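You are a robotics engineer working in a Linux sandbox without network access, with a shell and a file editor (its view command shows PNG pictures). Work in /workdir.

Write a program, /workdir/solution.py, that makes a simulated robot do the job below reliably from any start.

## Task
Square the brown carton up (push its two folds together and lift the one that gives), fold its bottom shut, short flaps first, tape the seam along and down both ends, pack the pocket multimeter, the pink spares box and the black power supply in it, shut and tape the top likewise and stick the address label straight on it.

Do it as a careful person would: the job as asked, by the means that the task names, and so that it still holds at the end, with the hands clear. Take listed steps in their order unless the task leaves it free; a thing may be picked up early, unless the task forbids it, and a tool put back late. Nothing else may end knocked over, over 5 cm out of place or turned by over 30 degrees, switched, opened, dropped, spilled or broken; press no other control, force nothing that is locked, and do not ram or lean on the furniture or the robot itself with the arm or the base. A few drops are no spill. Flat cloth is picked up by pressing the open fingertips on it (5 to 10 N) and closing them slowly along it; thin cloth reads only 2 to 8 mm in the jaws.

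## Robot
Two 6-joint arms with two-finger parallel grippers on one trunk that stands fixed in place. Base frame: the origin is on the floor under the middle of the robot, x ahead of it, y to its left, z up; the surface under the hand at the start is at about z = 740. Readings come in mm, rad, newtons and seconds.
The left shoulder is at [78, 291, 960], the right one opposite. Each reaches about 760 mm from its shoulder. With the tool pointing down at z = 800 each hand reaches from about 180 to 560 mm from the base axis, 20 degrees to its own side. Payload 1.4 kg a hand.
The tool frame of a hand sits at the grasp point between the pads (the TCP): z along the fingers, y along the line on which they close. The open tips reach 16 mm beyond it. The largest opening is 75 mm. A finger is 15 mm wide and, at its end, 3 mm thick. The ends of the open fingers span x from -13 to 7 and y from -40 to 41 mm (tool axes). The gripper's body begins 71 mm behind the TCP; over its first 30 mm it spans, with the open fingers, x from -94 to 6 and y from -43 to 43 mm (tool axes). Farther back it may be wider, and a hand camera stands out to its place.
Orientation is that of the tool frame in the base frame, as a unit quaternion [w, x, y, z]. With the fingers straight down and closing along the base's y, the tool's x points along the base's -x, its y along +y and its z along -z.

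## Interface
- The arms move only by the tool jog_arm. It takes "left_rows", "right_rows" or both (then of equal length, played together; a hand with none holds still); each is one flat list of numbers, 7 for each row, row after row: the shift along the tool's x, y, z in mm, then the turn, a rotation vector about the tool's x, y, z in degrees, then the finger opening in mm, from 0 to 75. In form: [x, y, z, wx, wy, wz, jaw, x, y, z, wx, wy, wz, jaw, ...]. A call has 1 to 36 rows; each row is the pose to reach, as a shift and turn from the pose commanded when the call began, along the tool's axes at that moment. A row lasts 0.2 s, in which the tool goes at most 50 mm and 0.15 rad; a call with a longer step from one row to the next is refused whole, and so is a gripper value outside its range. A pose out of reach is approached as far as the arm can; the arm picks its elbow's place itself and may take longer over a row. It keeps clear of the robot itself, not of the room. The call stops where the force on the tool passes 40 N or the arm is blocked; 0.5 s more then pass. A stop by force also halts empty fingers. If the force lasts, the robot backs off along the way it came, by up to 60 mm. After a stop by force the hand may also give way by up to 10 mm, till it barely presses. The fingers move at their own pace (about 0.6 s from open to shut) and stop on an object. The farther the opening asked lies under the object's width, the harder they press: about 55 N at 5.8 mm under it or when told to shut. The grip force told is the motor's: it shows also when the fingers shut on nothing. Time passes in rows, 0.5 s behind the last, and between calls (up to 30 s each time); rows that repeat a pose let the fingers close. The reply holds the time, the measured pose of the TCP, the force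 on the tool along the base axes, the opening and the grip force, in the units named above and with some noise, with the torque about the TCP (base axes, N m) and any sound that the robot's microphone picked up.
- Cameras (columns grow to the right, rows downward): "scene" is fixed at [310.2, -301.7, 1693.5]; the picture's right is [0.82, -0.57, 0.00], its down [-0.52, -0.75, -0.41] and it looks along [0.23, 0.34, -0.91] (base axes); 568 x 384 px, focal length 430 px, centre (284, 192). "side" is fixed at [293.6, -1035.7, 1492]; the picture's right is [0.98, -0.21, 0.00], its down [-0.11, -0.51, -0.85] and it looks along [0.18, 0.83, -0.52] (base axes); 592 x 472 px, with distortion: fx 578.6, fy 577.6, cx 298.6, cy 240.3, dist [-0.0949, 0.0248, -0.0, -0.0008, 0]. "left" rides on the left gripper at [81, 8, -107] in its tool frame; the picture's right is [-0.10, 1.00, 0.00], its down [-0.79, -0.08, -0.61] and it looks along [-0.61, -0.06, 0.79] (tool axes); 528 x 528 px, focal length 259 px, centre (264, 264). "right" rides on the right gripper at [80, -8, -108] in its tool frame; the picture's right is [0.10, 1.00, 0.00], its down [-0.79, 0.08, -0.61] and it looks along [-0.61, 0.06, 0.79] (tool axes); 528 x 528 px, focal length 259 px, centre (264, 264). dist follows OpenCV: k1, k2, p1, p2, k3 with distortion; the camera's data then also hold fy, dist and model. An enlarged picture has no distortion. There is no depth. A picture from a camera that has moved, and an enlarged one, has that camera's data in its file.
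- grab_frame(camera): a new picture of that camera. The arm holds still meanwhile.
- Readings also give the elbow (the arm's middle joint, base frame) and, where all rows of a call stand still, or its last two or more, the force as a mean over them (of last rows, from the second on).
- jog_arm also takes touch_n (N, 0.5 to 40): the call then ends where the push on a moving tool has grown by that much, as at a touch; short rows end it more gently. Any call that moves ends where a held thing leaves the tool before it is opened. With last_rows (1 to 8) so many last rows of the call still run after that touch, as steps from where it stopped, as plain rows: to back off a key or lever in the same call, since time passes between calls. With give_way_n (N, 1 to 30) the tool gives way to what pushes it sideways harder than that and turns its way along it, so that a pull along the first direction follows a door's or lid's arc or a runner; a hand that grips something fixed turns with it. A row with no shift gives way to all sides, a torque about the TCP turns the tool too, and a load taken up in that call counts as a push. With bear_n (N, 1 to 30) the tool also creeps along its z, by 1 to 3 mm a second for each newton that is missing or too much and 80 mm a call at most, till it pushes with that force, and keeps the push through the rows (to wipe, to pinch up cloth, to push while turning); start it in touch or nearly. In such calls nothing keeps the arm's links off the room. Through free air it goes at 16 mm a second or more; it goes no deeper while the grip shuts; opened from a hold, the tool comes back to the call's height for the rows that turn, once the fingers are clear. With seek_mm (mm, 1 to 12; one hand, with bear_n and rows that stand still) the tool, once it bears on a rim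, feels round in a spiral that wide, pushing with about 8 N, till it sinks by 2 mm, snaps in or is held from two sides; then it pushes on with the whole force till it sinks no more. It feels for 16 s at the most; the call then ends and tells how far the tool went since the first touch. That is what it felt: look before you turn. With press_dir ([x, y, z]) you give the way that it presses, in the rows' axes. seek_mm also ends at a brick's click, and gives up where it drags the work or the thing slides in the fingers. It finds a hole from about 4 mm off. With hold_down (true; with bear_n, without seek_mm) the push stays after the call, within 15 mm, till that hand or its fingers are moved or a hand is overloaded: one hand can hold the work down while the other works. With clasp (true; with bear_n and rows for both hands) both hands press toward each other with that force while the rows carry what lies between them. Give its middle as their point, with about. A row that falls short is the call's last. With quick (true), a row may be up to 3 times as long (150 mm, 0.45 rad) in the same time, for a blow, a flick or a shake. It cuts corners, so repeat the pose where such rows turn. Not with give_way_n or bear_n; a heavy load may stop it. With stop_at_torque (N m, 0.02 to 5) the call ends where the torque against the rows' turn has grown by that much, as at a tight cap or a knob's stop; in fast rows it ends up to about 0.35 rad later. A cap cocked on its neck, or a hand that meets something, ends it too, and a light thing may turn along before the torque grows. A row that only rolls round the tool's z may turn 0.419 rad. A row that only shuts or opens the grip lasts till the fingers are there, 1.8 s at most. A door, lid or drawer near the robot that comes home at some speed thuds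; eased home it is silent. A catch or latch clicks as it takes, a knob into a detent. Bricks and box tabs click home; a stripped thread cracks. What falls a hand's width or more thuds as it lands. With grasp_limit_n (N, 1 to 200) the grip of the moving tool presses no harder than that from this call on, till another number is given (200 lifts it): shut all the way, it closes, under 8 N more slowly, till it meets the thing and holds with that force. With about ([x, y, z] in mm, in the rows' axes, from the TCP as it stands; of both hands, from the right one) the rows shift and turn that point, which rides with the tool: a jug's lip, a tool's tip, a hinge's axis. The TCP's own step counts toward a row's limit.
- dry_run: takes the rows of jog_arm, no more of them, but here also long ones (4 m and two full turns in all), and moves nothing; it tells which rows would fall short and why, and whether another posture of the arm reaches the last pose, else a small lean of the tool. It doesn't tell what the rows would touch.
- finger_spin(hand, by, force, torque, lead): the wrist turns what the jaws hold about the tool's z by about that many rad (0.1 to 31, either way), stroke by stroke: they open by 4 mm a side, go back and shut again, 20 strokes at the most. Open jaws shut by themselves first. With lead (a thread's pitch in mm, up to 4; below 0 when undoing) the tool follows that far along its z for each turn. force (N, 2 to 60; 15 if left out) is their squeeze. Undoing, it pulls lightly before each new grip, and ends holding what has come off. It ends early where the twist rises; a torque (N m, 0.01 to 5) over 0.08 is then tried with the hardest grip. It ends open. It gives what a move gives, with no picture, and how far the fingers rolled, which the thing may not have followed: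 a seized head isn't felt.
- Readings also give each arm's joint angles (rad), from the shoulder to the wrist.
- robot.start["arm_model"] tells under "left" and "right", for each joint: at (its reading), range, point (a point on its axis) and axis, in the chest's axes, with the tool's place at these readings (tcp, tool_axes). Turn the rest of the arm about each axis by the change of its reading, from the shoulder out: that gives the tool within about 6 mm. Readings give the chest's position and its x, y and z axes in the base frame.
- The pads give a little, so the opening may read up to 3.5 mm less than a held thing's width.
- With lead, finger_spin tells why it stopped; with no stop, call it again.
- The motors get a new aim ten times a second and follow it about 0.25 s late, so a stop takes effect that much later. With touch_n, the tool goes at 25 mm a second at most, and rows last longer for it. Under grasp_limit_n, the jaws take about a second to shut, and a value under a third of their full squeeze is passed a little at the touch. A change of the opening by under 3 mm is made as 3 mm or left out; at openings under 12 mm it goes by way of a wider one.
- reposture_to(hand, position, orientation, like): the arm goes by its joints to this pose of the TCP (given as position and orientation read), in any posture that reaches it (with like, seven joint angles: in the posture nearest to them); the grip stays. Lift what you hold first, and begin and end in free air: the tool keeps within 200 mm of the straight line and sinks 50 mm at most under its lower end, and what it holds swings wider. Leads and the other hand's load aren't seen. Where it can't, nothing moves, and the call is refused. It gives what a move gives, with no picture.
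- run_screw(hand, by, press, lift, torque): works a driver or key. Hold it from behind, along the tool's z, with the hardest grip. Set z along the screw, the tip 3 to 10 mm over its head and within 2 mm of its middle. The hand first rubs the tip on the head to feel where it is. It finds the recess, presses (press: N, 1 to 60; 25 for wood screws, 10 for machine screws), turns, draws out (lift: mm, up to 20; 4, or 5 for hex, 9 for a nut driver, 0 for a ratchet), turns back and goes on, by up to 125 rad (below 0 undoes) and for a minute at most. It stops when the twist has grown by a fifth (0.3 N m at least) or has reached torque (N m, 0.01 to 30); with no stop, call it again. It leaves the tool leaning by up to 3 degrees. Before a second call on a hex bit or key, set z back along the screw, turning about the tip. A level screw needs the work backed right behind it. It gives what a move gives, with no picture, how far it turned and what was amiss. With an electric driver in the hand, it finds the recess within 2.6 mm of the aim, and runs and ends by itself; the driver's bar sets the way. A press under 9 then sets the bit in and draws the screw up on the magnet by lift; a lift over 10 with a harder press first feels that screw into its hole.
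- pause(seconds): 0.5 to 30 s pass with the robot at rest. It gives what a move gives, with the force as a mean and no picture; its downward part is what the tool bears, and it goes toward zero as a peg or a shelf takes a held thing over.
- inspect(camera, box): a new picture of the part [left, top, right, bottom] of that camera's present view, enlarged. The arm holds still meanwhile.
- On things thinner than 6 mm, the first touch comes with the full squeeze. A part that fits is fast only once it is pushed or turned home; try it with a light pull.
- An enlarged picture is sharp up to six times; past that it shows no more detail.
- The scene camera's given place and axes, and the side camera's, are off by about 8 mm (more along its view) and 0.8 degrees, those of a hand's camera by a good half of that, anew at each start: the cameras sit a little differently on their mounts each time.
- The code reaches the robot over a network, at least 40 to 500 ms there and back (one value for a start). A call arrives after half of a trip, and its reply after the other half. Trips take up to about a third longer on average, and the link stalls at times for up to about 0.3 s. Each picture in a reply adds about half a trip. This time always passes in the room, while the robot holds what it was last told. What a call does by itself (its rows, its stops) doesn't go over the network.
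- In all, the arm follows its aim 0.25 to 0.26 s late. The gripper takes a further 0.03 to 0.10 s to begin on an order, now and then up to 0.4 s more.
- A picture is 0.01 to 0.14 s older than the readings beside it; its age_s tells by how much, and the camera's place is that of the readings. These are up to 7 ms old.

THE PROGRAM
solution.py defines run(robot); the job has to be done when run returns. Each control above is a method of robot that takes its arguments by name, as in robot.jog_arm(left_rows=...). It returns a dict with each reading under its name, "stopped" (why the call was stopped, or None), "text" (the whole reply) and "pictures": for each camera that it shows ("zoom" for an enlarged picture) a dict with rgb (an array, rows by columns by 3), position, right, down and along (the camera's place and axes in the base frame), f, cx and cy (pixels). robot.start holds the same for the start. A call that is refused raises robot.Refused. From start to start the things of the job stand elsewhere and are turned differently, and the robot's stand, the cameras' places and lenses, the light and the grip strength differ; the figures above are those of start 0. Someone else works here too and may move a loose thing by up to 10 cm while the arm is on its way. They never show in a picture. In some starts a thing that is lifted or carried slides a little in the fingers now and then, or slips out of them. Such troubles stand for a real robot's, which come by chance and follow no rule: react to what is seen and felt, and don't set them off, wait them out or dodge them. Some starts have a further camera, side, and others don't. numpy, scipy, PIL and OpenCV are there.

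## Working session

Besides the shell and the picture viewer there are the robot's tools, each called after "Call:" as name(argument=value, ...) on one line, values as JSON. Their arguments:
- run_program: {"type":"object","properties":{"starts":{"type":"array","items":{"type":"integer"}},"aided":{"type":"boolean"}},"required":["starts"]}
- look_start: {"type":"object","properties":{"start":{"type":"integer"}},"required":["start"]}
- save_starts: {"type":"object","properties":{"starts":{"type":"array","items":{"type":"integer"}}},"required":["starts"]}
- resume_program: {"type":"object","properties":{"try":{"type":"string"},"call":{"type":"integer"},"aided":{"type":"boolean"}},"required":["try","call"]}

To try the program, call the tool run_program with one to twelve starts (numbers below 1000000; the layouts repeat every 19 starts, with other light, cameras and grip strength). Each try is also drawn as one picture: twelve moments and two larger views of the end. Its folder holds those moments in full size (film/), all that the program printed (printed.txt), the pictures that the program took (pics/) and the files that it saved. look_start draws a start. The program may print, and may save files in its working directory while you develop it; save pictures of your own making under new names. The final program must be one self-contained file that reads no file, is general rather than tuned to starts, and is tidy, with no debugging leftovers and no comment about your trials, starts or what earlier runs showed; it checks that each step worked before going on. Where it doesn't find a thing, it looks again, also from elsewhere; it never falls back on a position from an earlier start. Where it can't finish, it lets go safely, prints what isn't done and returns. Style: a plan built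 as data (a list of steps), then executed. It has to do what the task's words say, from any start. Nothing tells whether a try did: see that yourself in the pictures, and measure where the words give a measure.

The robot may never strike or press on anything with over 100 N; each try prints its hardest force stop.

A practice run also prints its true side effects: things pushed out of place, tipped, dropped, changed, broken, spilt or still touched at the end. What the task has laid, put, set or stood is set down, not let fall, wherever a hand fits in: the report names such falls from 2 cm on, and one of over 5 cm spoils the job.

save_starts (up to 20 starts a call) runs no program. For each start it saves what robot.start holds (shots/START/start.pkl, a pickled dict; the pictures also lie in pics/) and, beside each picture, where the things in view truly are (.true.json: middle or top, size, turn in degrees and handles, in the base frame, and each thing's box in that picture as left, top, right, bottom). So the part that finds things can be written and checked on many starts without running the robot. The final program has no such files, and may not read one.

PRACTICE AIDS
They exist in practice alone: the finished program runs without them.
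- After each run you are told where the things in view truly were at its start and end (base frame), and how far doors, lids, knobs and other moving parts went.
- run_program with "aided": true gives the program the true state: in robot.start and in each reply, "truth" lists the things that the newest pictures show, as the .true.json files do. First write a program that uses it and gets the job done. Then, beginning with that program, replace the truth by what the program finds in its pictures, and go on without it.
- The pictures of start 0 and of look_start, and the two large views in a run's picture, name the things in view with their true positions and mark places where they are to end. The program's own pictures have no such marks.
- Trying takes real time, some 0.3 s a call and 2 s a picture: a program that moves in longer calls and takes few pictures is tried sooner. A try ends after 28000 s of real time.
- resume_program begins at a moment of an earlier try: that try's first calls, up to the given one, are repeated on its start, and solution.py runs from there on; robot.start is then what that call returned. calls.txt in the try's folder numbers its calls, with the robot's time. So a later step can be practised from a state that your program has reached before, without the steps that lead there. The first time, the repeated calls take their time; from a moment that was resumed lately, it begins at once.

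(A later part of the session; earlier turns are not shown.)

```bash
cd /workdir && sed -n 1,300p src/steps.py
```

```text
def pointing(p, toward, lean):
    """Fingers that lean from straight down toward a level direction, with the camera behind them."""
    return Pose(p, frame(toward * sin(lean) - UP * cos(lean), x=-toward * cos(lean) - UP * sin(lean)))


def outward(side, p):
    return unit((p - shoulder(side)) * vec(1, 1, 0))


def upright_as_can_be(hand, p, rise=100):
    poses = [pointing(p, outward(hand.side, p), lean) for lean in range(0, 70, 5)]
    return next((g for g in poses if min(hand.reach(g), hand.reach(g + UP * rise)) > 0.35), poses[-1])


def slack(key):
    """The same key without any push."""
    return {k: v * 0 if k.endswith("_push") else v for k, v in key.items()}


def park(job, *sides):
    for side in sides:
        hand, place = job.rig.hands[side], vec(300, 380 if side == "left" else -480, 1010)
        if norm(hand.goal.p - place) > 5:
            job.rig.travel(side, upright_as_can_be(hand, place, 0))


def raised(key, height):
    return {side: key[side] + UP * height for side in SIDES if side in key}


def fence(x, y, z, radius):
    return np.vstack([string_of_balls(a, b, radius, 22) for a, b in loop(rectangle(x, y, z))])


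def fold_tips(place):
    """The closed fingertips of both hands, on the table beside the two folds of the flat carton."""
    return {"left": place @ Pose((-123, 0, 0), frame((sin(35), 0, -cos(35)), x=(0, -1, 0)) @ rot((0, 1, 0), -20)),
            "right": place @ Pose((274, -5, 0), frame((-sin(20), 0, -cos(20)), x=(0, -1, 0)) @ rot((0, 1, 0), -12))}


FLAT_RIM = fence(370, 248, 8, 2) + (75, 0, 0, 0)
FLAT_ROOM = np.vstack([FLAT_RIM] + [carried_along(tip @ TIP.inv(), hand_balls(side, 0)) for side, tip in fold_tips(ORIGIN).items()])
WORK_ROOM = np.vstack([fence(LONG, WIDE + 25, 20, 35), string_of_balls((-250, -10, 75), (220, -10, 75), 60)])


def flat_place(job, *but):
    """Where the flat carton is handy to both arms, with room for the hands at its folds and a free way there."""
    now, others = job.places[FLAT], job.rig.things(FLAT, "table", *but)
    spots = [level((x, y, TABLE), yaw) for x in range(int(max(375, job.edge + 75)), 500, 15)
             for y in range(-260, -60, 12) for yaw in range(-110, -60, 10)]

    def merit(spot):
        tips = fold_tips(spot)
        reach = min(job.left.reach(tips["left"] + spot.R @ vec(85, 0, 173)), *(job.right.reach(tips["right"] + UP * h) for h in (0, 90)))
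        handy = min(spot.p[0] - 370, 0) - abs(spot.p[0] - 400) / 12 - abs(spot.p[1] + 140) / 20 - abs(bearing(spot.R[:, 0]) + 85) / 6
        return min(clearance(carried_along(spot, FLAT_ROOM), others), 20) + 100 * min(reach, 0.3) + handy + 4 * (spot is now)

    at_first = min(clearance(carried_along(now, FLAT_RIM), others), 8)
    free = lambda spot: all(clearance(carried_along(now.toward(spot, k / 5), FLAT_RIM), others) > at_first - 6 for k in range(1, 5))
    return next(filter(free, sorted(spots + [now], key=merit, reverse=True)))


def work_room(job):
    return np.vstack([*(carried_along(place, WORK_ROOM) for place in job.work.values()),
                      carried_along(job.work[ON_FLAPS], fence(LONG, 2 * FLAP + HIGH, 20, 20))])


def share_out_table(job):
    """Choose where the carton is to be worked on, askew, so that both hands get at its ends, and what has to stay free for that.
    On its bottom it is lower, and has to be turned farther for the hand with the gun to keep clear of the robot's stand."""
    fixed = job.rig.things(*ITEMS, FLAT, GUN, "table")
    spots = [level((x, y, TABLE), -55) for x in range(int(max(405, job.edge + 110)), 520, 10) for y in range(-190, -100, 10)]
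    first = max(spots, key=lambda s: min(clearance(carried_along(s, WORK_ROOM), fixed), 10) - norm(s.p[:2] - (415, -165)) / 6)
    x = max(first.p[0], 425)
    job.work = {ON_FLAPS: first, ON_BOTTOM: level((x, first.p[1], TABLE), min(-55, (x - 465) / 4 - 50))}
    now, flat = job.places[FLAT], flat_place(job, *ITEMS)
    job.kept_free = np.vstack([work_room(job), carried_along(flat, FLAT_ROOM + (0, 0, 0, 15)), carried_along(now.toward(flat, 0.5), FLAT_RIM)])


def grip_room(hand, name, tcp):
    """How comfortably (1: just enough) the hand gets to this grip on a thing and up from it."""
    poses = [p @ hand.tool for p in (tcp, tcp + UP * 80)]
    room = min(hand.reach(p) for p in poses) / 0.15
    return room if room < 0.5 else min([room] + [hand.room(p, HOLDS[name].opening, but=(name, "table"), alone=True) / 8 for p in poses])


def pick_up(job, hand, name, grip):
    rig, side, hold = job.rig, hand.side, HOLDS[name]

    def keys():
        tcp = job.places[name] @ grip
        if grip_room(hand, name, tcp) < 0.5:
            raise Trouble(f"the {name} has been moved")
        return [{side: tcp + UP * h, side + "_jaw": hold.opening, "speed": v} for h, v in ((80, 100), (40, 100), (0, 25))]

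    park(job, hand.other.side)
    hand.use(ORIGIN)
    _, above, down = job.approach(keys, functools.partial(job.see, name))
    job.doubted.add(name)
    rig.move(above, rest=0)
    rig.move(down, touch_n=15)
    rig.grip(side, 0, grasp_limit_n=hold.force)
    note("took", name, hand.width)
    if abs(hand.width - hold.width) > 8:
        raise Trouble(f"the {name} is not in the fingers")
    job.hold(hand, name, grip)
    rig.move({side: lifted(hand)}, speed=90)
    job.see_held(hand)


def lifted(hand):
    """The hand's pose with its load lifted, and drawn aside as far as it takes to pass what overhangs it."""
    def room(shift):
        poses = [hand.goal + shift * part for part in (0.5, 0.75, 1)]
        return min(10, *(min(hand.room(pose, but=("table",), alone=True), hand.reach(pose) * 100) for pose in poses))

    return hand.goal + max([UP * 70] + [UP * 70 + heading(a) * r for r in (20, 45) for a in range(0, 360, 45)], key=room)


def release(job, hand, opening):
    """Open the fingers where they are; the thing stays behind."""
    place = hand.pose @ HOLDS[hand.held].point.inv()
    hand.held = hand.carried = None
    hand.use(ORIGIN)
    job.rig.go({hand.side: hand.goal}, {hand.side + "_jaw": opening, "rows": 4}, rest=0)
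    return place


def put_down(job, hand, place):
    rig, name = job.rig, hand.held
    rest = place @ HOLDS[name].point
    park(job, hand.other.side)
    rig.travel(hand.side, rest + UP * 70)
    job.see_held(hand)
    rig.move({hand.side: rest + UP * 50}, {hand.side: rest + UP * 15}, {hand.side: rest, "speed": 35}, speed=100)
    release(job, hand, HOLDS[name].opening)
    rig.move({hand.side: hand.goal + UP * 80}, speed=100)
    hand.use(TIP)
    job.know(name, place)
    job.see(name, hand.side)


def shift(job, name, ways, spots, *tests):
    """Move a thing to the first of some places that passes a test, the first test if can be, by a roomy way (hand, grip) to hold it.
    Tells whether there was such a place."""
    others, column = job.rig.things(name, "table"), np.vstack([HOLDS[name].balls + (0, 0, z, 0) for z in (0, 55)])
    spots = [s for s in spots if clearance(carried_along(s, column), others) > 20]
    ways = [(grip_room(hand, name, job.places[name] @ grip), hand, grip) for hand, grip in ways]
    for least, most in ((1.5, math.inf), (1.0, 1.5), (0.6, 1.0)):
        each = [[(hand, grip) for room, hand, grip in ways if least < room <= most and hand.side == side] for side in SIDES]
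        fair = [way for some in each for way in some[::1 + len(some) // 14]]
        for good, spot in itertools.product(tests, spots if fair else ()):
            if any(hand.reach(spot @ grip @ hand.tool) > 0.2 for hand, grip in fair) and good(spot):
                for hand, grip in fair:
                    if grip_room(hand, name, spot @ grip) > 1.3:
                        pick_up(job, hand, name, grip)
                        put_down(job, hand, spot)
                        return True
    return False


def spots_near(job, name, ys, yaws):
    """Places on the table, the nearest to where a thing is first."""
    now = job.places[name]
    spots = [level((x, y, TABLE), yaw) for x in range(int(job.edge) + 60, 660, 25) for y in range(*ys, 25) for yaw in yaws]
    return sorted(spots, key=lambda s: norm(s.p - now.p) + abs(wrap(bearing(s.R[:, 0]) - bearing(now.R[:, 0]))) / 2)


def aside(job, name, place):
    return clearance(job.kept_free, [b.at(place) for b in BODIES[name]])


def item_grip(name, lean, along=0, tilt=0, turn=0):
    """The TCP in an item's axes, with the fingertips just clear of the table."""
    height = 5 + 16 * cos(lean) + 8 * sin(abs(lean)) + (ITEMS[name][1] / 2 + 10) * sin(abs(tilt))
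    axes = rot((1, 0, 0), tilt) @ frame((sin(lean), 0, -cos(lean)), x=(-1, 0, 0))
    return level((0, 0, 0), turn) @ Pose((along, -16 * axes[1, 2], height), axes)


def item_ways(job, name, tilts, leans, alongs=(0,)):
    return [(hand, item_grip(name, lean, along, tilt, turn)) for along in alongs for tilt in tilts for lean in leans
            for turn in (0, 180) for hand in (job.left, job.right)]


def drag_keys(job, name):
    """Keys by which closed fingertips on one end of an item draw it to where a hand can grip it; none if there is no such way."""
    (length, _, height), now, others = ITEMS[name], job.places[name], job.rig.things(name, "table")
    free = lambda hand, pose: all(hand.reach(p) > 0.12 and hand.room(p, 0, (name, "table"), True) > 8 for p in (pose, pose + UP * 70))
    room = lambda step: clearance(carried_along(now + step, HOLDS[name].balls), others)
    touches = [(hand, pointing(now @ vec(s * (length / 2 - 14), 0, height - 2), outward(hand.side, now.p), lean) @ level((0, 0, 0), roll))
               for lean in range(0, 61, 12) for roll in (0, 45, -45, 90, -90) for s in (-1, 1) for hand in (job.left, job.right)]
    touches, ways = [touch for touch in touches if free(*touch)], item_ways(job, name, (0,), (0, 20, -20, 40, -40))
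    for step in sorted((vec(x, y, 0) for x in range(-150, 151, 15) for y in range(-150, 151, 15) if x or y), key=norm):
        x, y, _ = now.p + step
        if (x > job.edge + 55 and y < job.brink - 55 and min(room(step * k / 6) for k in range(1, 7)) > min(room(0) - 2, 8)
                and any(grip_room(hand, name, (now + step) @ grip) > 1.6 for hand, grip in ways)):
            for hand, pose in touches:
                if free(hand, pose + step / 2) and free(hand, pose + step):
                    return [{hand.side: p} for p in (pose + UP * 70, pose, pose + step)]
    return []


def drag_item(job, name):
    """Draw an item out that is too hemmed in to be gripped; tells whether there was a way."""
    rig = job.rig
    if not drag_keys(job, name):
        return False
    _, on, end = job.approach(lambda: drag_keys(job, name), functools.partial(job.see, name))
    (side, start), = on.items()
    job.doubted.add(name)
    rig.move(raised(on, 15), {**raised(on, -6), "speed": 30}, speed=90)
    sunk = rig.hands[side].pose.p[2] - start.p[2]
    rig.move({**raised(on, sunk), side + "_push": -UP * 4}, raised(end, sunk), speed=40)
    note("dragged", sunk)
    rig.let_go(side)
    rig.move({side: rig.hands[side].goal + UP * 70}, speed=90)
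    job.know(name, job.places[name] + (end[side].p - start.p))
    job.see(name, side, afresh=True)
    return True


def shift_item(job, name, *tests):
    ways = item_ways(job, name, (0, 6, -6, 12, -12), (0, 15, -15, 30, -30, 45, -45, 58, -58), (0, 22, -22))
    return shift(job, name, ways, spots_near(job, name, (-440, int(job.brink) - 50), range(0, 360, 20)), *tests)


def make_room(job):
    """Move the items aside that lie in the way of the work and, if that can be done, those that the carton would be in the way of."""
    carton = Carton(job.work[ON_BOTTOM], ON_BOTTOM).boxes()

    def fine(name, ways, margin, place):
        return aside(job, name, place) > margin and any(
            grip_room(hand, name, place @ grip) > 1.4 + margin / 30 and clearance(hand.balls(place @ grip @ hand.tool, 75), carton) > 12
            for hand, grip in ways)

    def move_aside(name):
        upright, packing = item_ways(job, name, (0,), (0, 20, -20, 40, -40)), [(job.right, g) for g in packing_grips(name)]
        return (fine(name, item_ways(job, name, (0, 12, -12), range(-45, 46, 15)), 0, job.places[name]) or
                shift_item(job, name, *(functools.partial(fine, name, *test) for test in ((packing, 15), (upright, 15), (upright, 4)))))

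    if not lay_gun_ready(job) and aside(job, GUN, job.places[GUN]) < -10:
        shift_gun(job, spots_near(job, GUN, (-640, -350), range(-60, 100, 20)), lambda spot: aside(job, GUN, spot) > 0)
    order = sorted(ITEMS, key=lambda name: abs(job.places[name].p[0] - 450))
    for name in [name for name in order if not (move_aside(name) or drag_item(job, name) and move_aside(name))]:
        if aside(job, name, job.places[name]) < -10 and not move_aside(name):
            raise Trouble(f"there is no other place for the {name}")
    job.tidy = True


def handle_grip(lean=10, camera=1, tilt=0):
    """The TCP in the gun's axes; for taping, the camera is on the side of its nose."""
    return Pose(HANDLE, rot((1, 0, 0), tilt) @ frame((sin(lean), 0, -cos(lean)), x=(camera, 0, 0)))


def shift_gun(job, spots, good):
    ways = [(job.right, handle_grip(lean, -1, tilt)) for tilt in (0, 6, -6, 12, -12) for lean in (10, 20, 30, 40, 50)]
    return shift(job, GUN, ways, spots, good)


def gun_is_ready(job, place, margin=0):
    return grip_room(job.right, GUN, place @ handle_grip()) > 1 + margin / 20 and aside(job, GUN, place) > margin


def lay_gun_ready(job):
    """Turn the gun so that the right hand can take it the way it has to for taping; tells whether there was room for that."""
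    return (gun_is_ready(job, job.places[GUN]) or
            shift_gun(job, spots_near(job, GUN, (-640, -350), range(0, 100, 10)), lambda spot: gun_is_ready(job, spot, 15)))


def gun_is_back(job):
    return max(np.divide(job.places[GUN].gap(job.gun_home), (32, 15))) < 1


def return_gun(job):
    if not shift_gun(job, [job.gun_home + vec(x, y, 0) for x, y in ((0, 0), (-15, 0), (0, -15), (0, 15), (-20, 15), (-20, -15))], bool):
        raise Trouble("the tape gun's place is out of reach")


def slide_flat_carton(job):
    rig = job.rig

    def tips(place):
        return {hand.side: upright_as_can_be(hand, place @ vec(x, 0, 10)) for hand, x in ((job.left, -55), (job.right, 190))}

    if flat_place(job) is job.places[FLAT]:
        return
    _, on = job.approach(lambda: [raised(tips(job.places[FLAT]), 110), tips(job.places[FLAT])], functools.partial(job.see, FLAT))
    start, end = job.places[FLAT], flat_place(job)
    job.doubted.add(FLAT)
    rig.move(raised(on, 15), {**raised(on, -5), "speed": 40}, speed=120)
    for part in (0, 0.5, 1, 1):
        key = tips(start.toward(end, part))
        key = {s: Pose((*key[s].p[:2], rig.hands[s].pose.p[2]), key[s].R) for s in SIDES}
        rig.move({**key, "left_push": -UP * 4, "right_push": -UP * 4}, speed=60, rest=1)
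        for hand in rig.hands.values() if part else ():
            hand.trim(UP)
    note("drag")
    rig.let_go(*SIDES)
    rig.move(raised(key, 110), speed=120)
    job.know(FLAT, end)
```

```bash
cd /workdir && sed -n 300,600p src/steps.py
```

```text
    job.know(FLAT, end)
    job.see(FLAT, *SIDES)


def square_up(job):
    """Push the two folds together, lift the right one as it gives, and bend on so far that the carton springs back square."""
    rig, left, right = job.rig, job.left, job.right
    slide_flat_carton(job)
    _, tips = job.approach(lambda: [raised(fold_tips(job.places[FLAT]), h) for h in (90, 0)], functools.partial(job.see, FLAT))
    job.doubted.add(FLAT)
    place, height = job.places[FLAT], 9.5 + (0, 2, -2)[job.attempt % 3]
    u = place.R[:, 0]
    rig.move(raised(tips, 20), {**raised(tips, -4), "speed": 30}, speed=120)
    note("table", left.pose.p[2], right.pose.p[2])
    tips = {s: Pose((*tips[s].p[:2], rig.hands[s].pose.p[2]), tips[s].R) for s in SIDES}
    rig.move({"left": tips["left"], "left_push": -UP * 3, "right": tips["right"] + UP * (height + 3.5)}, {"right": tips["right"] + UP * height}, speed=30)
    right.trim()
    rig.move({"right": right.goal - u * 32}, speed=30)
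    rig.move({**{h.side: Pose(h.pose.p, h.goal.R) for h in (left, right)}, "right_push": -u * 6, "left_push": u * 5 - UP * 3})
    note("between", norm(right.pose.p - left.pose.p), right.pose.p[2] - left.pose.p[2])
    first = {s: Pose(rig.hands[s].pose.p, tips[s].R) for s in SIDES}

    def key(opened, rocked, force):
        """The carton is opened so far, and rocked up by so much about its lower right corner."""
        a = first["left"] + (u * (1 - cos(rocked)) + UP * sin(rocked)) * LONG
        b = first["right"] + (u * (cos(opened - rocked) - cos(2)) + UP * (sin(opened - rocked) - sin(2))) * WIDE
        push = unit(b.p - a.p) * force
        return {"left": a, "right": b, "left_push": push - UP * 3 * (opened < 40), "right_push": -push}

    rig.move(key(2, 0, 10), speed=70)
    span = norm(right.pose.p - left.pose.p)
    for force in (11, 14, 17, 20):
        rig.move(key(30, 0, force), speed=60, rest=3)
        note("open", force)
        gave = norm(right.pose.p - left.pose.p) < span - 7
        if gave:
            rig.move(key(50, 0, 13), key(65, 0, 10), key(80, 0, 8), key(95, 10, 8), key(110, 25, 8), key(125, 40, 8), key(137, 52, 8), speed=70)
            rig.pause(25)
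            note("far")
            rig.move(key(125, 37, 6), key(110, 20, 3), key(95, 5, 1), key(90, 0, 0), speed=70)
            break
    rig.let_go(*SIDES)
    rig.move({"left": left.goal - u * 8 + UP * 40, "right": right.goal + u * 30 + UP * 15}, speed=80)
    if not gave:
        raise Trouble("the fold did not give")
    job.kept_free = work_room(job)
    job.know_carton(lying(place, ON_FLAPS))
    job.see_carton(*SIDES, afresh=True)
    if abs(job.box.skew) > 15:
        raise Trouble("the carton is not square")


def flap_pinch(along, radius, swing):
    """The TCP in a flap's axes; the fingers come over its free edge, swung toward its left end."""
    return Pose((along, CARD / 2, radius), frame((sin(swing), 0, -cos(swing)), x=(-cos(swing), 0, -sin(swing))))


def carrying(job, pinch):
    """Poses of the far flap by which the carton, however it droops from the pinch, gets to the work place clear of other things."""
    box, hand, others = job.box, job.left, job.rig.things("carton", "table")
    start, end = box.flap("far"), Carton(job.work[box.rim], box.rim).flap("far")
    walls = carried_along(start.inv() @ box.pose, np.vstack([fence(LONG + 8, WIDE + 8, z, 2) for z in (0, 45, 90)]))
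    middle = start + UP * 45 if box.stands else start.toward(end, 0.53)
    middle.p[2] = max(middle.p[2], TABLE + math.hypot(box.rim, WIDE) * (not box.stands) + 14)

    def way(lift, back, tilt):
        above, detour = end.turned(end.R[:, 0], tilt) + UP * 45, UP * lift - end.R[:, 1] * back
        return [middle + detour, above + detour, above, end.turned(end.R[:, 0], min(tilt, 0)) + UP * 15, end]

    def cost(detour):
        flaps = [a.toward(b, k / 3) for a, b in zip([start] + way(*detour), way(*detour)[:-1]) for k in (1, 2, 3)]
        rooms = [clearance(carried_along(f.turned(f.R[:, 0], droop, f @ pinch.p), walls), others) for f in flaps for droop in (-8, 12)]
        rooms += [min(hand.reach(f @ pinch) * 100 - 10, clearance(hand.balls(f @ pinch, 0), others)) for f in flaps]
        return norm(np.minimum(np.subtract(rooms, 12), 0)) + norm(np.subtract(detour, (0, 0, 15))) / 20

    best = min(itertools.product((0, 30, 60), (0, 30, 60), (15, 0, -10)), key=cost)
    note("carry", vec(*best), cost(best), cost((0, 0, 15)))
    return [flap @ pinch for flap in way(*best)]


def stand_up(job):
    """Pinch the far long flap of the empty carton, and swing or carry the carton onto its lower end, at the work place."""
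    rig, hand, back, pinches = job.rig, job.left, Pose((0, 0, -70)), []

    def keys():
        box, tilt = job.box, 0 if job.box.stands else 35
        for swing in (45, 52, 58):
            pinches.append(flap_pinch(-20, 56, swing))
            flat = box.flap("far") @ pinches[-1]
            entry, tipped = flat.turned(-box.u, tilt), flat.turned(-box.u, tilt, box.pose @ vec(0, -WIDE / 2, 0))
            if hand.room(entry @ back, 45, alone=True) > -55:
                break
        return [{"left": entry @ back, "left_jaw": 45}, {"left": entry}, {"left": tipped, "left_jaw": 0}]

    park(job, "right")
    hand.use(ORIGIN)
    _, entry, tipped = job.approach(keys, job.see_carton)
    *way, end = carrying(job, pinches[-1])
    rig.move(entry, speed=80)
    rig.move(tipped, speed=50, rest=5, grasp_limit_n=20)
    note("pinch", hand.width)
    box = job.box
    del rig.world["carton"]
    rig.move(*[{"left": pose} for pose in way], speed=80, turn=25)
    rig.move({"left": end - UP * 2}, speed=30)
    note("down", hand.width)
    rig.move({"left": end}, {"left_jaw": 30, "rows": 3}, {"left": end @ Pose((0, 0, -80))}, speed=80)
    hand.use(TIP)
    job.know_carton(Carton(job.work[box.rim], box.rim, box.skew, **box.folded))
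    job.see_carton(*SIDES, afresh=True)


# How a hand pushes a flap: the place on it (along and off its crease), the force, the hand's lean and tilt, and its opening.
Push = collections.namedtuple("Push", "flap along radius force lean tilt jaw", defaults=(0, 0))


def flap_keys(job, pushes, stages):
    """Keys by which the fingertips of both hands follow their flaps from outside; a stage is the two flaps' angles."""
    keys, box = [], job.box
    for stage, gap in [((0, 0), 45), ((0, 0), 12)] + [(stage, 3) for stage in stages]:
        key, angles = {}, {push.flap: max(angle, box.folded[push.flap]) for push, angle in zip(pushes, stage)}
        for side, s, push in (("right", -1, pushes[1]), ("left", 1, pushes[0])):
            angle, beside = angles[push.flap], job.right.balls(key["right"], 0) if key else None
            face = box.flap(push.flap, angle)
            want = pointing(face @ vec(push.along, CARD + gap, push.radius), box.u * s, min(push.lean, 168 - angle)).turned(box.u, push.tilt)
            key[side] = job.rig.hands[side].ease(want, push.jaw, keys[-1][side] if keys else None, box.bent(**angles).boxes(), beside)
            key[side + "_push"] = -face.R[:, 1] * push.force * min(1, (angle - box.folded[push.flap]) / 28)
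            key[side + "_jaw"] = push.jaw
        keys.append(key)
    return keys


def fold(job, keys, name, lag):
    """Follow two flaps; give up if they keep a hand back by more than lag."""
    for part in (keys[1:4], keys[4:6], keys[6:8], keys[8:]):
        job.rig.move(*part, speed=65, rest=1)
        note("fold")
        if part[-1] is not keys[-1] and max(norm(job.left.miss), norm(job.right.miss)) > lag:
            raise Trouble(f"the {name} flaps are caught")


def fold_short_flaps(job):
    """Both at once, along the carton's longer diagonal to bring it square, and far past flat, as they spring back."""
    rig = job.rig
    stages = [(angle, angle) for angle in (10, 25, 45, 65, 85, 105, 120, 135, 143)]
    keys = job.approach(lambda: flap_keys(job, [Push(name, -1.4 * job.box.skew, 56, 4.0, 33) for name in SIDES], stages), job.follow_carton)
    fold(job, keys, "short", 16)
    rig.pause(12)
    rig.move(*[slack(k) for k in keys[-2:4:-1]], speed=100)
    job.know_carton(Carton(job.box.pose, job.box.rim, left=89, right=88))
    job.see_carton(*SIDES, afresh=True)
    if min(job.box.folded["left"], job.box.folded["right"]) < 70:
        raise Trouble("a short flap still stands up")


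def tuck_far_flap(job):
    """The long flaps would catch on short ones that stand proud: keep those down, and bend the far flap over them."""
    rig, pinch, back = job.rig, flap_pinch(-78, 45, 65), Pose((0, 0, -70))

    def keys():
        tips, jaws = pointing(job.box.at(0, -34, -9), job.box.t, 22), job.box.flap("far") @ pinch
        return [{"left": jaws @ back, "left_jaw": 30, "right": tips + UP * 110, "right_jaw": 75},
                {"left": jaws, "right": tips + UP * 35}, {"right": tips, "speed": 40}]

    above, beside, down = job.approach(keys, job.follow_carton)
    bent = lambda angle: job.box.flap("far", angle) @ pinch
    rig.move(beside, down, {"left_jaw": 0, "rows": 5}, speed=80, grasp_limit_n=25)
    note("held", job.left.width)
    rig.move(*[{"left": bent(angle), "left_push": -UP * 3} for angle in (20, 45, 66)], turn=20, rest=25)
    note("tucked")
    rig.move({"left": bent(37), "left_push": UP * 0}, {"left_jaw": 22, "rows": 3}, {"left": bent(37) @ back, "right": above["right"]}, speed=90)
    job.know_carton(job.box.bent(far=36, left=89, right=89))
    job.see_carton(*SIDES, afresh=True)
    if job.box.folded["far"] < 12:
        raise Trouble("the far flap did not bend")


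def fold_long_flaps(job):
    """One finger of the left hand lays the far flap flat; the other then backs the far wall while the right hand folds the near flap."""
    rig, far, near = job.rig, Push("far", -14, 44, 7.6, 48, -22, 62), Push("near", -14, 52, 7.6, 48)
    stages = ((50, 4), (62, 6), (76, 6), (90, 6), (90, 22), (90, 45), (90, 65), (90, 80), (90, 92))
    job.left.use(TIP + vec(0, -far.jaw / 2, 0))
    keys = job.approach(lambda: flap_keys(job, (far, near), stages), job.follow_carton)
    t = job.box.t
    for key in keys[5:]:
        key["left"], key["left_push"] = key["left"] - t * 10 * (key is not keys[5]), -t * (key["right_push"] @ t) - UP * 11
    fold(job, keys, "long", 24)
    rig.pause(10)
    rig.move(*[{"left": a["left"], "right": b["right"], "left_push": UP * 0, "right_push": UP * 0} for a, b in zip(keys[4:1:-1], keys[9:6:-1])],
             raised({"left": keys[2]["left"], "right": keys[7]["right"]}, 25), speed=80)
    job.left.use(TIP)
    job.know_carton(job.box.bent(near=52, far=52))
    job.see_carton(*SIDES, afresh=True)
    if min(job.box.folded["near"], job.box.folded["far"]) < 40:
        raise Trouble("a long flap still stands up")


def hold_flaps(job):
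    """Press both long flaps flat with the left hand's open fingers, near the left end."""
    def key(angle, gap, force):
        box = job.box
        _, y, z = box.pose.inv() @ (box.flap("far", angle) @ vec(0, CARD + gap, 56))
        return {"left": pointing(box.pose @ vec(-70, 0, z), box.u, 45), "left_jaw": 2 * y - 3, "left_push": -UP * force}

    job.approach(lambda: [{**key(44, 8, 0), **raised(key(44, 8, 0), 40)}], job.follow_carton)
    job.rig.move(key(44, 8, 0), key(52, 2, 0), key(64, 2, 6), key(80, 2, 12), key(90, 2, 15), speed=40)
    job.know_carton(job.box.bent(**dict.fromkeys(job.box.folded, 90)))


def hold_aside(job, passing):
    """Take the left hand off the seam and let it steady the carton from the far side, clear of the roller's passing poses."""
    rig, box, hand = job.rig, job.box, job.left
    swept, others = np.vstack([job.right.balls(pose) for pose in passing]), rig.things("carton", "table")
    holds = [pointing(box.at(x, 57, CARD), heading(bearing(box.u) + askew), lean) @ level((0, 0, 0), roll)
             for roll in (0, -6, 6, -12) for lean in (50, 56, 63) for x in (-82, -55) for askew in (-45, -30, -60)]
    hold = max(holds, key=lambda pose: min(hand.reach(pose) / 0.25, apart(hand.balls(pose, 0), swept) / 15,
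                                           clearance(hand.balls(pose, 0), others) / 12, 1.2))
    note("aside", box.pose.inv() @ hold.p, hold.R[:, 1] @ UP, hand.reach(hold) * 10, apart(hand.balls(hold, 0), swept), clearance(hand.balls(hold, 0), others))
    rig.move({"left": hand.goal + UP * 8, "left_push": UP * 0}, {"left": hand.goal + UP * 35 - box.u * 15}, speed=60)
    rig.travel("left", hold + UP * 35, 0)
    rig.move({"left": hold - UP * 3}, {"left_push": -UP * 16}, speed=50)


def roller_at(box, x, z, tilt):
    """The roller's pose in the plane of the seam; at tilt 0 the gun's nose points down, at more toward the carton's left."""
    return Pose(box.at(x, 0, z), frame(-box.t, x=-UP * cos(tilt) - box.u * sin(tilt)))


def tape(job):
    """One strip: up the right end, along the seam and down the left end."""
    rig, gun = job.rig, job.right
    wall, top, leg = LONG / 2 + CARD + 12, CARD + 12, -46 if job.taped else -51

    def key(x, z, tilt, push=(0, 0)):
        return {"right": roller_at(job.box, x, z, tilt), "right_push": job.box.u * push[0] + UP * push[1]}

    def roll(*keys):
        rig.move(*keys, speed=40, rest=1)
        note("tape", job.box.pose.inv() @ gun.pose.p - UP * job.box.rim)

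    if not lay_gun_ready(job):
        raise Trouble("the tape gun is out of reach")
    pick_up(job, gun, GUN, handle_grip())
    rig.travel("right", roller_at(job.box, wall + 50, 20, 12))
    hold_flaps(job)
    job.see_held(gun)
    roll(key(wall + 30, leg, 12), key(wall + 8, leg, 12))
    roll(key(wall - 4, leg, 12), key(wall - 4, leg, 12, (-5, 0)))
    roll(key(wall - 4, -16, 12, (-5, 0.7)), key(wall - 4, -5, 12, (-4, 1)))
    if not rig.heard("rip"):
        raise Trouble("the tape does not take on the right end")
    roll(key(wall, 0, 12, (-1, 1)), key(wall - 3, top, 10, (-0.5, 0.5)), key(104, top + 5, 8))
    for _ in range(3):
        if norm(gun.miss) > 4:
            gun.trim()
            roll(key(104, top + 5, 8))
    roll(key(104, top - 2, 8), key(104, top - 2, 8, (0, -8)))
    gun.bias = np.zeros(6)
    roll(key(85, top, 3, (-1.3, -9)))
    roll(key(55, top, -5, (-1.3, -9)), key(10, top, -10, (-1.3, -9)))
    hold_aside(job, [key(*k)["right"] for k in ((15, top, -10), (-45, top, -28), (-90, top, -50), (-wall, top, -58), (-wall, leg, -58))])
    job.see_held(gun)
    roll(key(-45, top, -28, (-1.5, -9)), key(-90, top, -50, (-1.5, -7)))
    on_top = gun.pose.p[2]
    for x in range(-98, -190, -7):
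        roll(key(x, top, -58, (-1.5, -7)))
        if gun.pose.p[2] < on_top - 10:
            break
    roll(key(-3 - wall, -14, -58), key(2 - wall, -14, -58, (6, 0)))
    roll(key(2 - wall, leg, -58, (6, 0)))
    unrolled = rig.heard("rip")
    roll(key(-wall - 15, leg - 2, -50), key(-wall - 30, leg - 4, -30), key(-wall - 80, leg - 4, -20))
    rig.move({"left": job.left.goal + UP * 10, "left_push": UP * 0}, {"left": job.left.goal @ Pose((0, 0, -60))}, speed=80)
    park(job, "left")
    rig.move({"right": gun.goal + UP * 110}, speed=120)
    put_down(job, gun, job.places[GUN])
    if not unrolled:
        raise Trouble("the tape did not take on the left end")
    check_tape(job)
    job.taped.add(job.box.rim)


def check_tape(job):
    """Each hand looks at its end of the carton: there has to be tape all along the seam and down both ends."""
    seen = collections.defaultdict(list)
    for _ in range(3):
        for side, s, askew in zip(SIDES, (-1, 1), ((-35, 35), (-62, -30))):
            job.step_back(side, job.box.at(s * LONG / 2, 0, -20), 240, (35, 65), bearing(-s * job.box.u) + vec(*askew))
        job.see_carton(*SIDES)
        box = job.box
        parts = {"seam": ([box.at(x, 0, CARD) for x in range(-98, 99, 14)], UP),
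                 **{side + " end": ([box.at(s * (LONG / 2 + CARD + 3), 0, z) for z in (-14, -23, -32)], s * box.u) for side, s in zip(SIDES, (-1, 1))}}
        for view, (name, (points, outward)) in itertools.product([job.snapshot(side) for side in SIDES], parts.items()):
            seen[name].append(tape_shows(view, box, np.array(points), outward))
        best = {name: np.fmax.reduce(rows) for name, rows in seen.items()}
        note("orange", *(v * 10 for v in best.values()))
        if all(np.all(v > 0.14) for v in best.values()):
            return
    for name, v in best.items():
        if np.any(v < 0.14):
            raise Trouble(f"there is tape missing on the {name}")
```

```bash
cd /workdir && sed -n 600,870p src/steps.py
```

```text
            raise Trouble(f"there is tape missing on the {name}")


CLASP_AXES = {"left": pointing(UP, vec(1, 0, 0), 66).R, "right": frame((-0.75, 0.5, -0.45), x=(-0.25, -0.8, -0.55))}


def clasp_keys(job, stages):
    """Keys for the closed fingertips of both hands at the carton's end walls; a stage is (carton, point on its axis, gap, force).
    The rest of each hand keeps clear of the plane of its wall."""
    keys = []
    for box, point, gap, force in stages:
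        key, half = {}, LONG / 2 + CARD + max(gap, 2)
        swept = [block(Pose(point, box.place.R), (-half, half), (-165, 165), (-165, 165))]
        for side, s in zip(SIDES, (1, -1)):
            want = Pose(point - box.u * s * half, box.place.R @ CLASP_AXES[side])
            want = job.rig.hands[side].ease(want, 0, keys[-1][side] if keys else None, swept)
            key[side], key[side + "_push"] = want - box.u * s * min(gap - 2, 0), box.u * s * force
        keys.append(key)
    return keys


def slide_carton(job):
    """Bring the standing carton to the work place: while it is empty and open by its far flap, else clasped by its ends."""
    if not job.packed and job.box.folded["far"] < 12:
        return stand_up(job)
    moved = lambda part: job.box.moved(job.box.pose.toward(job.work[job.box.rim], part))
    stages = ((0, 40, 0), (0, 15, 0), (0, -4, 0), *((k / 4, -4, 6) for k in range(5)), (1, 0, 0), (1, 30, 0))
    keys = job.approach(lambda: clasp_keys(job, [(moved(part), moved(part).at(0, 0, -40), *rest) for part, *rest in stages]), job.see_carton)
    job.rig.move(*keys[1:-2], speed=40, turn=15)
    for hand in (job.left, job.right):
        hand.trim(moved(1).u)
    job.rig.move(keys[-3], rest=3)
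    note("slid")
    job.left.bias = job.right.bias = np.zeros(6)
    job.rig.move(*keys[-2:], speed=60)
    job.know_carton(moved(1))
    job.see_carton(*SIDES, afresh=True)


def lay_down(job):
    """Clasp the carton off its middle and lift it: it swings between the fingertips, and is set down with its taped end away."""
    rig, clasp, others = job.rig, vec(0, -40, 113), job.rig.things("carton", "table")
    outline = np.vstack([fence(LONG, HIGH + FLAP, z, 4) - (0, FLAP / 2, 0, 0) for z in (10, 80, 160)])
    spots = [level(job.work[ON_BOTTOM] @ vec(0, ahead, 0), yaw) for ahead in range(0, 71, 10) for yaw in (-56, -62, -68)]
    end = lying(max(spots, key=lambda s: min(clearance(carried_along(s, outline), others), 20) - abs(s.p[0] - 470) / 8
                    - abs(bearing(s.R[:, 0]) + 62) / 3), ON_BOTTOM)

    def stage(part, height, gap=-4, force=8):
        first, last = job.box.pose @ clasp, end.pose @ vec(0, -clasp[1], ON_BOTTOM + FLAP - clasp[2])
        point = (first + (last - first) * part) * vec(1, 1, 0) + UP * (TABLE + height)
        return job.box.moved(job.box.place.toward(end.place, part)), point, gap, force

    stages = ((0, 113, 40, 0), (0, 113, 15, 0), (0, 113, -4, 0), (0, 113), (0.15, 140), (0.35, 170), (0.5, 180), (0.75, 150), (1, 117),
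              (1, 117, 0, 0), (1, 120, 30, 0))
    keys = job.approach(lambda: clasp_keys(job, [stage(*s) for s in stages]), job.follow_carton)
    for part in (keys[1:4], keys[4:5], keys[5:7], keys[7:9], keys[9:]):
        rig.move(*part, speed=50, turn=20, rest=3)
        note("roll")
    unturned = job.box.moved(end.place)
    job.know_carton(end)
    job.see_carton(*SIDES, afresh=True, or_else=[Carton(end.place, ON_BOTTOM), unturned])


# Where an item goes on the carton's floor, how it is gripped for that, and how far the hand tilts to fit in between the flaps.
Slot = collections.namedtuple("Slot", "x y lean along tilt")
SLOTS = {METER: Slot(3, 7, 0, 0, 11), SPARES: Slot(-38, 31, -8, 26, 19), SUPPLY: Slot(58, 31, 32, 0, 18)}


def packing_grips(name):
    return [item_grip(name, SLOTS[name].lean, SLOTS[name].along, turn=turn) for turn in (0, 180)]


def packing_grip(job, name, place):
    return max(((grip_room(job.right, name, place @ g), g) for g in packing_grips(name)), key=lambda g: g[0])


def over_floor(job, x, y, z, tilt):
    return job.box.pose @ Pose((x, y, 2 * CARD + z), rot((1, 0, 0), tilt))


def look_inside(job, name):
    """Look down into the carton for an item; tells whether it is to be seen there."""
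    job.approach(lambda: [{"right": over_floor(job, 8, 0, 205, 10) @ pointing(UP * 0, vec(1, 0, 0), -8), "right_jaw": 75}], job.see_carton)
    place = job.box.place
    others = job.box.boxes() + [INSIDE_LOOKS[n].at(place @ p).boxes[0] for n, p in job.packed.items() if n != name]
    sighting = locate([job.snapshot("right")], INSIDE_LOOKS[name], place @ job.packed.get(name, ORIGIN), 90, 90, others)
    if sighting.sure:
        job.packed[name] = place.inv() @ sighting.found
        job.doubted.discard(name)
        job.rig.world.pop(name, None)
        note("inside", job.packed[name].p[:2], bearing(job.packed[name].R[:, 0]))
    return sighting.sure


def hand_over(job, name):
    """Bring an item to where the right hand can grip it for packing; if need be, first to where that hand gets at it at all."""
    ways = [grip for hand, grip in item_ways(job, name, (0, 12, -12), (0, 15, -15, 30, -30, 45, -45)) if hand is job.right]
    handy = [lambda spot, least=least: packing_grip(job, name, spot)[0] > least for least in (1.8, 1.3)]
    within_reach = lambda spot: any(grip_room(job.right, name, spot @ grip) > 1.7 for grip in ways)
    for _ in range(4):
        if packing_grip(job, name, job.places[name])[0] > 1:
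            return
        if not (shift_item(job, name, *handy) or shift_item(job, name, within_reach) or drag_item(job, name)):
            break
    raise Trouble(f"the {name} is out of reach")


def pack(job, name):
    """The right hand lays an item on the carton's floor."""
    rig, hand, slot, width = job.rig, job.right, SLOTS[name], ITEMS[name][1]
    hand_over(job, name)
    grip = packing_grip(job, name, job.places[name])[1]
    pick_up(job, hand, name, grip)
    turn = level((0, 0, 0), 0 if grip.R[0, 0] < 0 else 180)
    key = lambda height: {"right": over_floor(job, slot.x, slot.y, height + width / 2 * sin(slot.tilt), slot.tilt) @ turn}
    job.approach(lambda: [key(190)], job.follow_carton)
    job.see_held(hand)
    if max(np.divide(grip.gap(hand.tool.inv()), (14, 12))) > 1:
        raise Trouble(f"the {name} has slid in the fingers")
    rig.move(key(180), key(55), speed=70)
    note("in")
    if norm(hand.miss) > 10:
        raise Trouble("the hand is caught in the carton")
    rig.go(key(2), touch_n=15)
    note("down", hand.width)
    if not job.still_holds(hand):
        raise Trouble(f"the {name} has slipped out of the fingers")
    release(job, hand, width + 8)
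    rig.move({"right": hand.goal + UP * 185}, speed=90)
    note("out")
    hand.use(TIP)
    job.packed[name] = Pose((slot.x, slot.y, 0))
    job.doubted.discard(name)
    look_inside(job, name)


def meter_is_aside(job):
    place = job.packed[METER]
    return len(job.packed) > 1 or max((place @ rectangle(*ITEMS[METER]))[:, 1]) < -9


def push_meter_aside(job):
    """The hand gets down only in the far half of the carton: push the multimeter to the near wall, at last by opening the fingers."""
    def keys():
        y = np.clip(job.packed[METER].p[1], -30, 10)
        stages = ((y + 44, 195, 0), (y + 44, 11, 0), (10, 11, 0), *((10, 11, jaw) for jaw in (14, 26, 38, 48)), (12, 195, 30))
        return [{"right": over_floor(job, 3, y, z, 9 + y / 4) @ pointing(UP * 0, vec(1, 0, 0), 0), "right_jaw": jaw, "rows": 2}
                for y, z, jaw in stages]

    _, down, *pushes, out = job.approach(keys, job.follow_carton)
    job.rig.move(down, speed=70)
    note("beside")
    job.rig.move(*pushes, speed=25)
    note("pushed")
    job.rig.move(out, speed=90)
    if not look_inside(job, METER):
        raise Trouble("the multimeter is not to be seen in the carton")


def label_grip(swing, camera):
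    """The fingertips in the label's axes, above and below the end that stands out from the feeder."""
    return PINCH @ level((0, 0, 0), swing) @ Pose((0, 0, 0), frame((0, 1, 0), x=(camera, 0, 0)))


def label_place(box):
    """Where the label's pinched end belongs: it lies along the seam, on the far flap."""
    return Pose(box.at(PINCH.p[1], 31, CARD), frame(UP, y=box.u))


def laying(box, slope, pitch):
    """The label's pinched end, pitched down, while its free end is at its place; the line between them has this slope."""
    return (label_place(box) + box.u * (97 - 95.5 * cos(slope)) + UP * 95.5 * sin(slope)).turned(box.t, pitch)


def laying_pitch(job, tool):
    """The least pitch at which the left hand can lay the label that it holds at this point, or None."""
    hand = job.left
    for pitch in range(25, 51, 5):
        poses = [laying(job.box, slope, pitch) @ tool.inv() @ hand.tool + UP * 25 * (slope > 40) for slope in (pitch / 5 + 4, 60)]
        if all(hand.reach(p) > 0.17 and clearance(arm_balls("left", p @ hand.tool.inv(), 0), job.rig.things()) > 6 for p in poses):
            return pitch


def take_label(job):
    rig, hand, tools = job.rig, job.left, []

    def keys():
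        place, ways = job.places[LABEL], itertools.product(range(15, 71, 5), range(-45, 31, 15), (-1, 1))
        for pitch, swing, camera in sorted(ways, key=lambda way: way[0] + abs(way[1]) / 2):
            tips, jaw = place @ label_grip(swing, camera).turned((-1, 0, 0), pitch), 18 + pitch / 2
            shifts = (0, 18 - 18 * cos(pitch), 18 * sin(pitch)), (0, 10, 45), (0, 0, 120)
            poses = [tips @ Pose((0, 0, -45)), tips, *(tips + place.R @ shift for shift in shifts)]
            tools.append(TIP @ label_grip(swing, camera).inv() @ PINCH)
            if all(hand.reach(p) > 0.17 and hand.room(p, jaw, but=(LABEL,), alone=True) > 8 for p in poses) and laying_pitch(job, tools[-1]):
                note("way", pitch, swing, camera, laying_pitch(job, tools[-1]))
                return [{"left": p, "left_jaw": jaw * (k < 2)} for k, p in enumerate(poses)]
        raise Trouble("the label is out of reach")

    _, around, shut, *peeled = job.approach(keys, lambda _: job.see(LABEL, "right", afresh=True))
    job.doubted.add(LABEL)
    rig.move(around, speed=40, rest=0)
    rig.move(shut, speed=20, rest=5, grasp_limit_n=HOLDS[LABEL].force)
    note("pinched", hand.width)
    park(job, "right")
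    rig.move(*peeled, speed=40)
    rig.world["feeder"] = rig.world[LABEL][:1]
    job.hold(hand, LABEL, PINCH @ tools[-1].inv())
    job.doubted.discard(LABEL)


def dab(job, along, across=0, jaw=0, tilt=0):
    """Keys by which the right hand presses straight down on the label; rubbing would drag the carton along."""
    hand, box = job.right, job.box
    poses = [pointing(label_place(box) @ vec(across, along, 2), box.t, lean).turned(box.t, tilt) for lean in range(0, 40, 5)]
    pose = next((p for p in poses if hand.reach(p + UP * 60) > 0.25), poses[-1])
    return [{"right": pose + UP * 12, "right_jaw": jaw}, {"right": pose - UP * 4, "speed": 40},
            {"right_push": -UP * 8, "rows": 2}, {"rows": 4}, {"right_push": UP * 0, "rows": 2}, {"right": pose + UP * 12}]


def lay_label(job):
    """Set the label's free end down first and lay the rest after it; the right hand holds it while the left slips out."""
    rig, hand = job.rig, job.left

    def keys():
        pitch = laying_pitch(job, hand.tool) or 40
        way = [laying(job.box, slope, pitch) for slope in np.linspace(pitch + 18, pitch / 5, 6)]
        return [{"left": pose} for pose in (way[0] + UP * 30, *way)]

    def see(_):
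        job.step_back("right", hand.goal @ vec(0, 50, -30), 260, (15, 45))
        job.see_label_held()
        return job.see_carton("right")

    _, above, *down = job.approach(keys, see)
    far, middle = dab(job, 80, tilt=15), dab(job, 47, tilt=15)
    rig.travel("right", far[0]["right"] + UP * 40 + job.box.u * 20, 0)
    rig.move(above, speed=50)
    hand.trim()
    rig.move(*down, speed=30)
    note("laid")
    rig.move(*far, *middle[:4], speed=70)
    note("pressed")
    dsnap("pressed")
    hand.held = hand.carried = None
    job.labelled = 1
    rig.move({"left": hand.goal + UP * 6, "left_jaw": 14, "rows": 4}, {"left": hand.goal @ Pose((0, -60, 6))}, speed=25)
    hand.use(TIP)
    rig.move(*middle[4:], speed=70)
    note("away")


def press_label(job):
    """Press the label down, along its middle and its edges, and see that it lies flat and straight."""
    park(job, "left")
    job.approach(lambda: [raised(dab(job, 40)[0], 70)], job.see_carton)
    for across in (0, -26, 26):
        job.rig.move(*(key for along in (78, 40, 2) for key in dab(job, along, across, 18)), speed=70)
        note("dabbed")
    for side in SIDES:
        job.step_back(side, job.box.at(), 270, (30, 50))
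    job.see_carton(*SIDES)
    place = label_place(job.box)
    sighting, bends = locate_label([job.snapshot(side) for side in SIDES], place, 0)
    note("label", sighting.edges * 100, (place.inv() @ sighting.found).p, np.degrees(rotvec(place.R.T @ sighting.found.R)), bends)
    if not sighting.sure or max(np.abs(bends)) > 6 or max(np.divide(place.gap(sighting.found), (15, 6))) > 1:
        raise Trouble("the label does not lie flat and straight")
    job.labelled = 2
```

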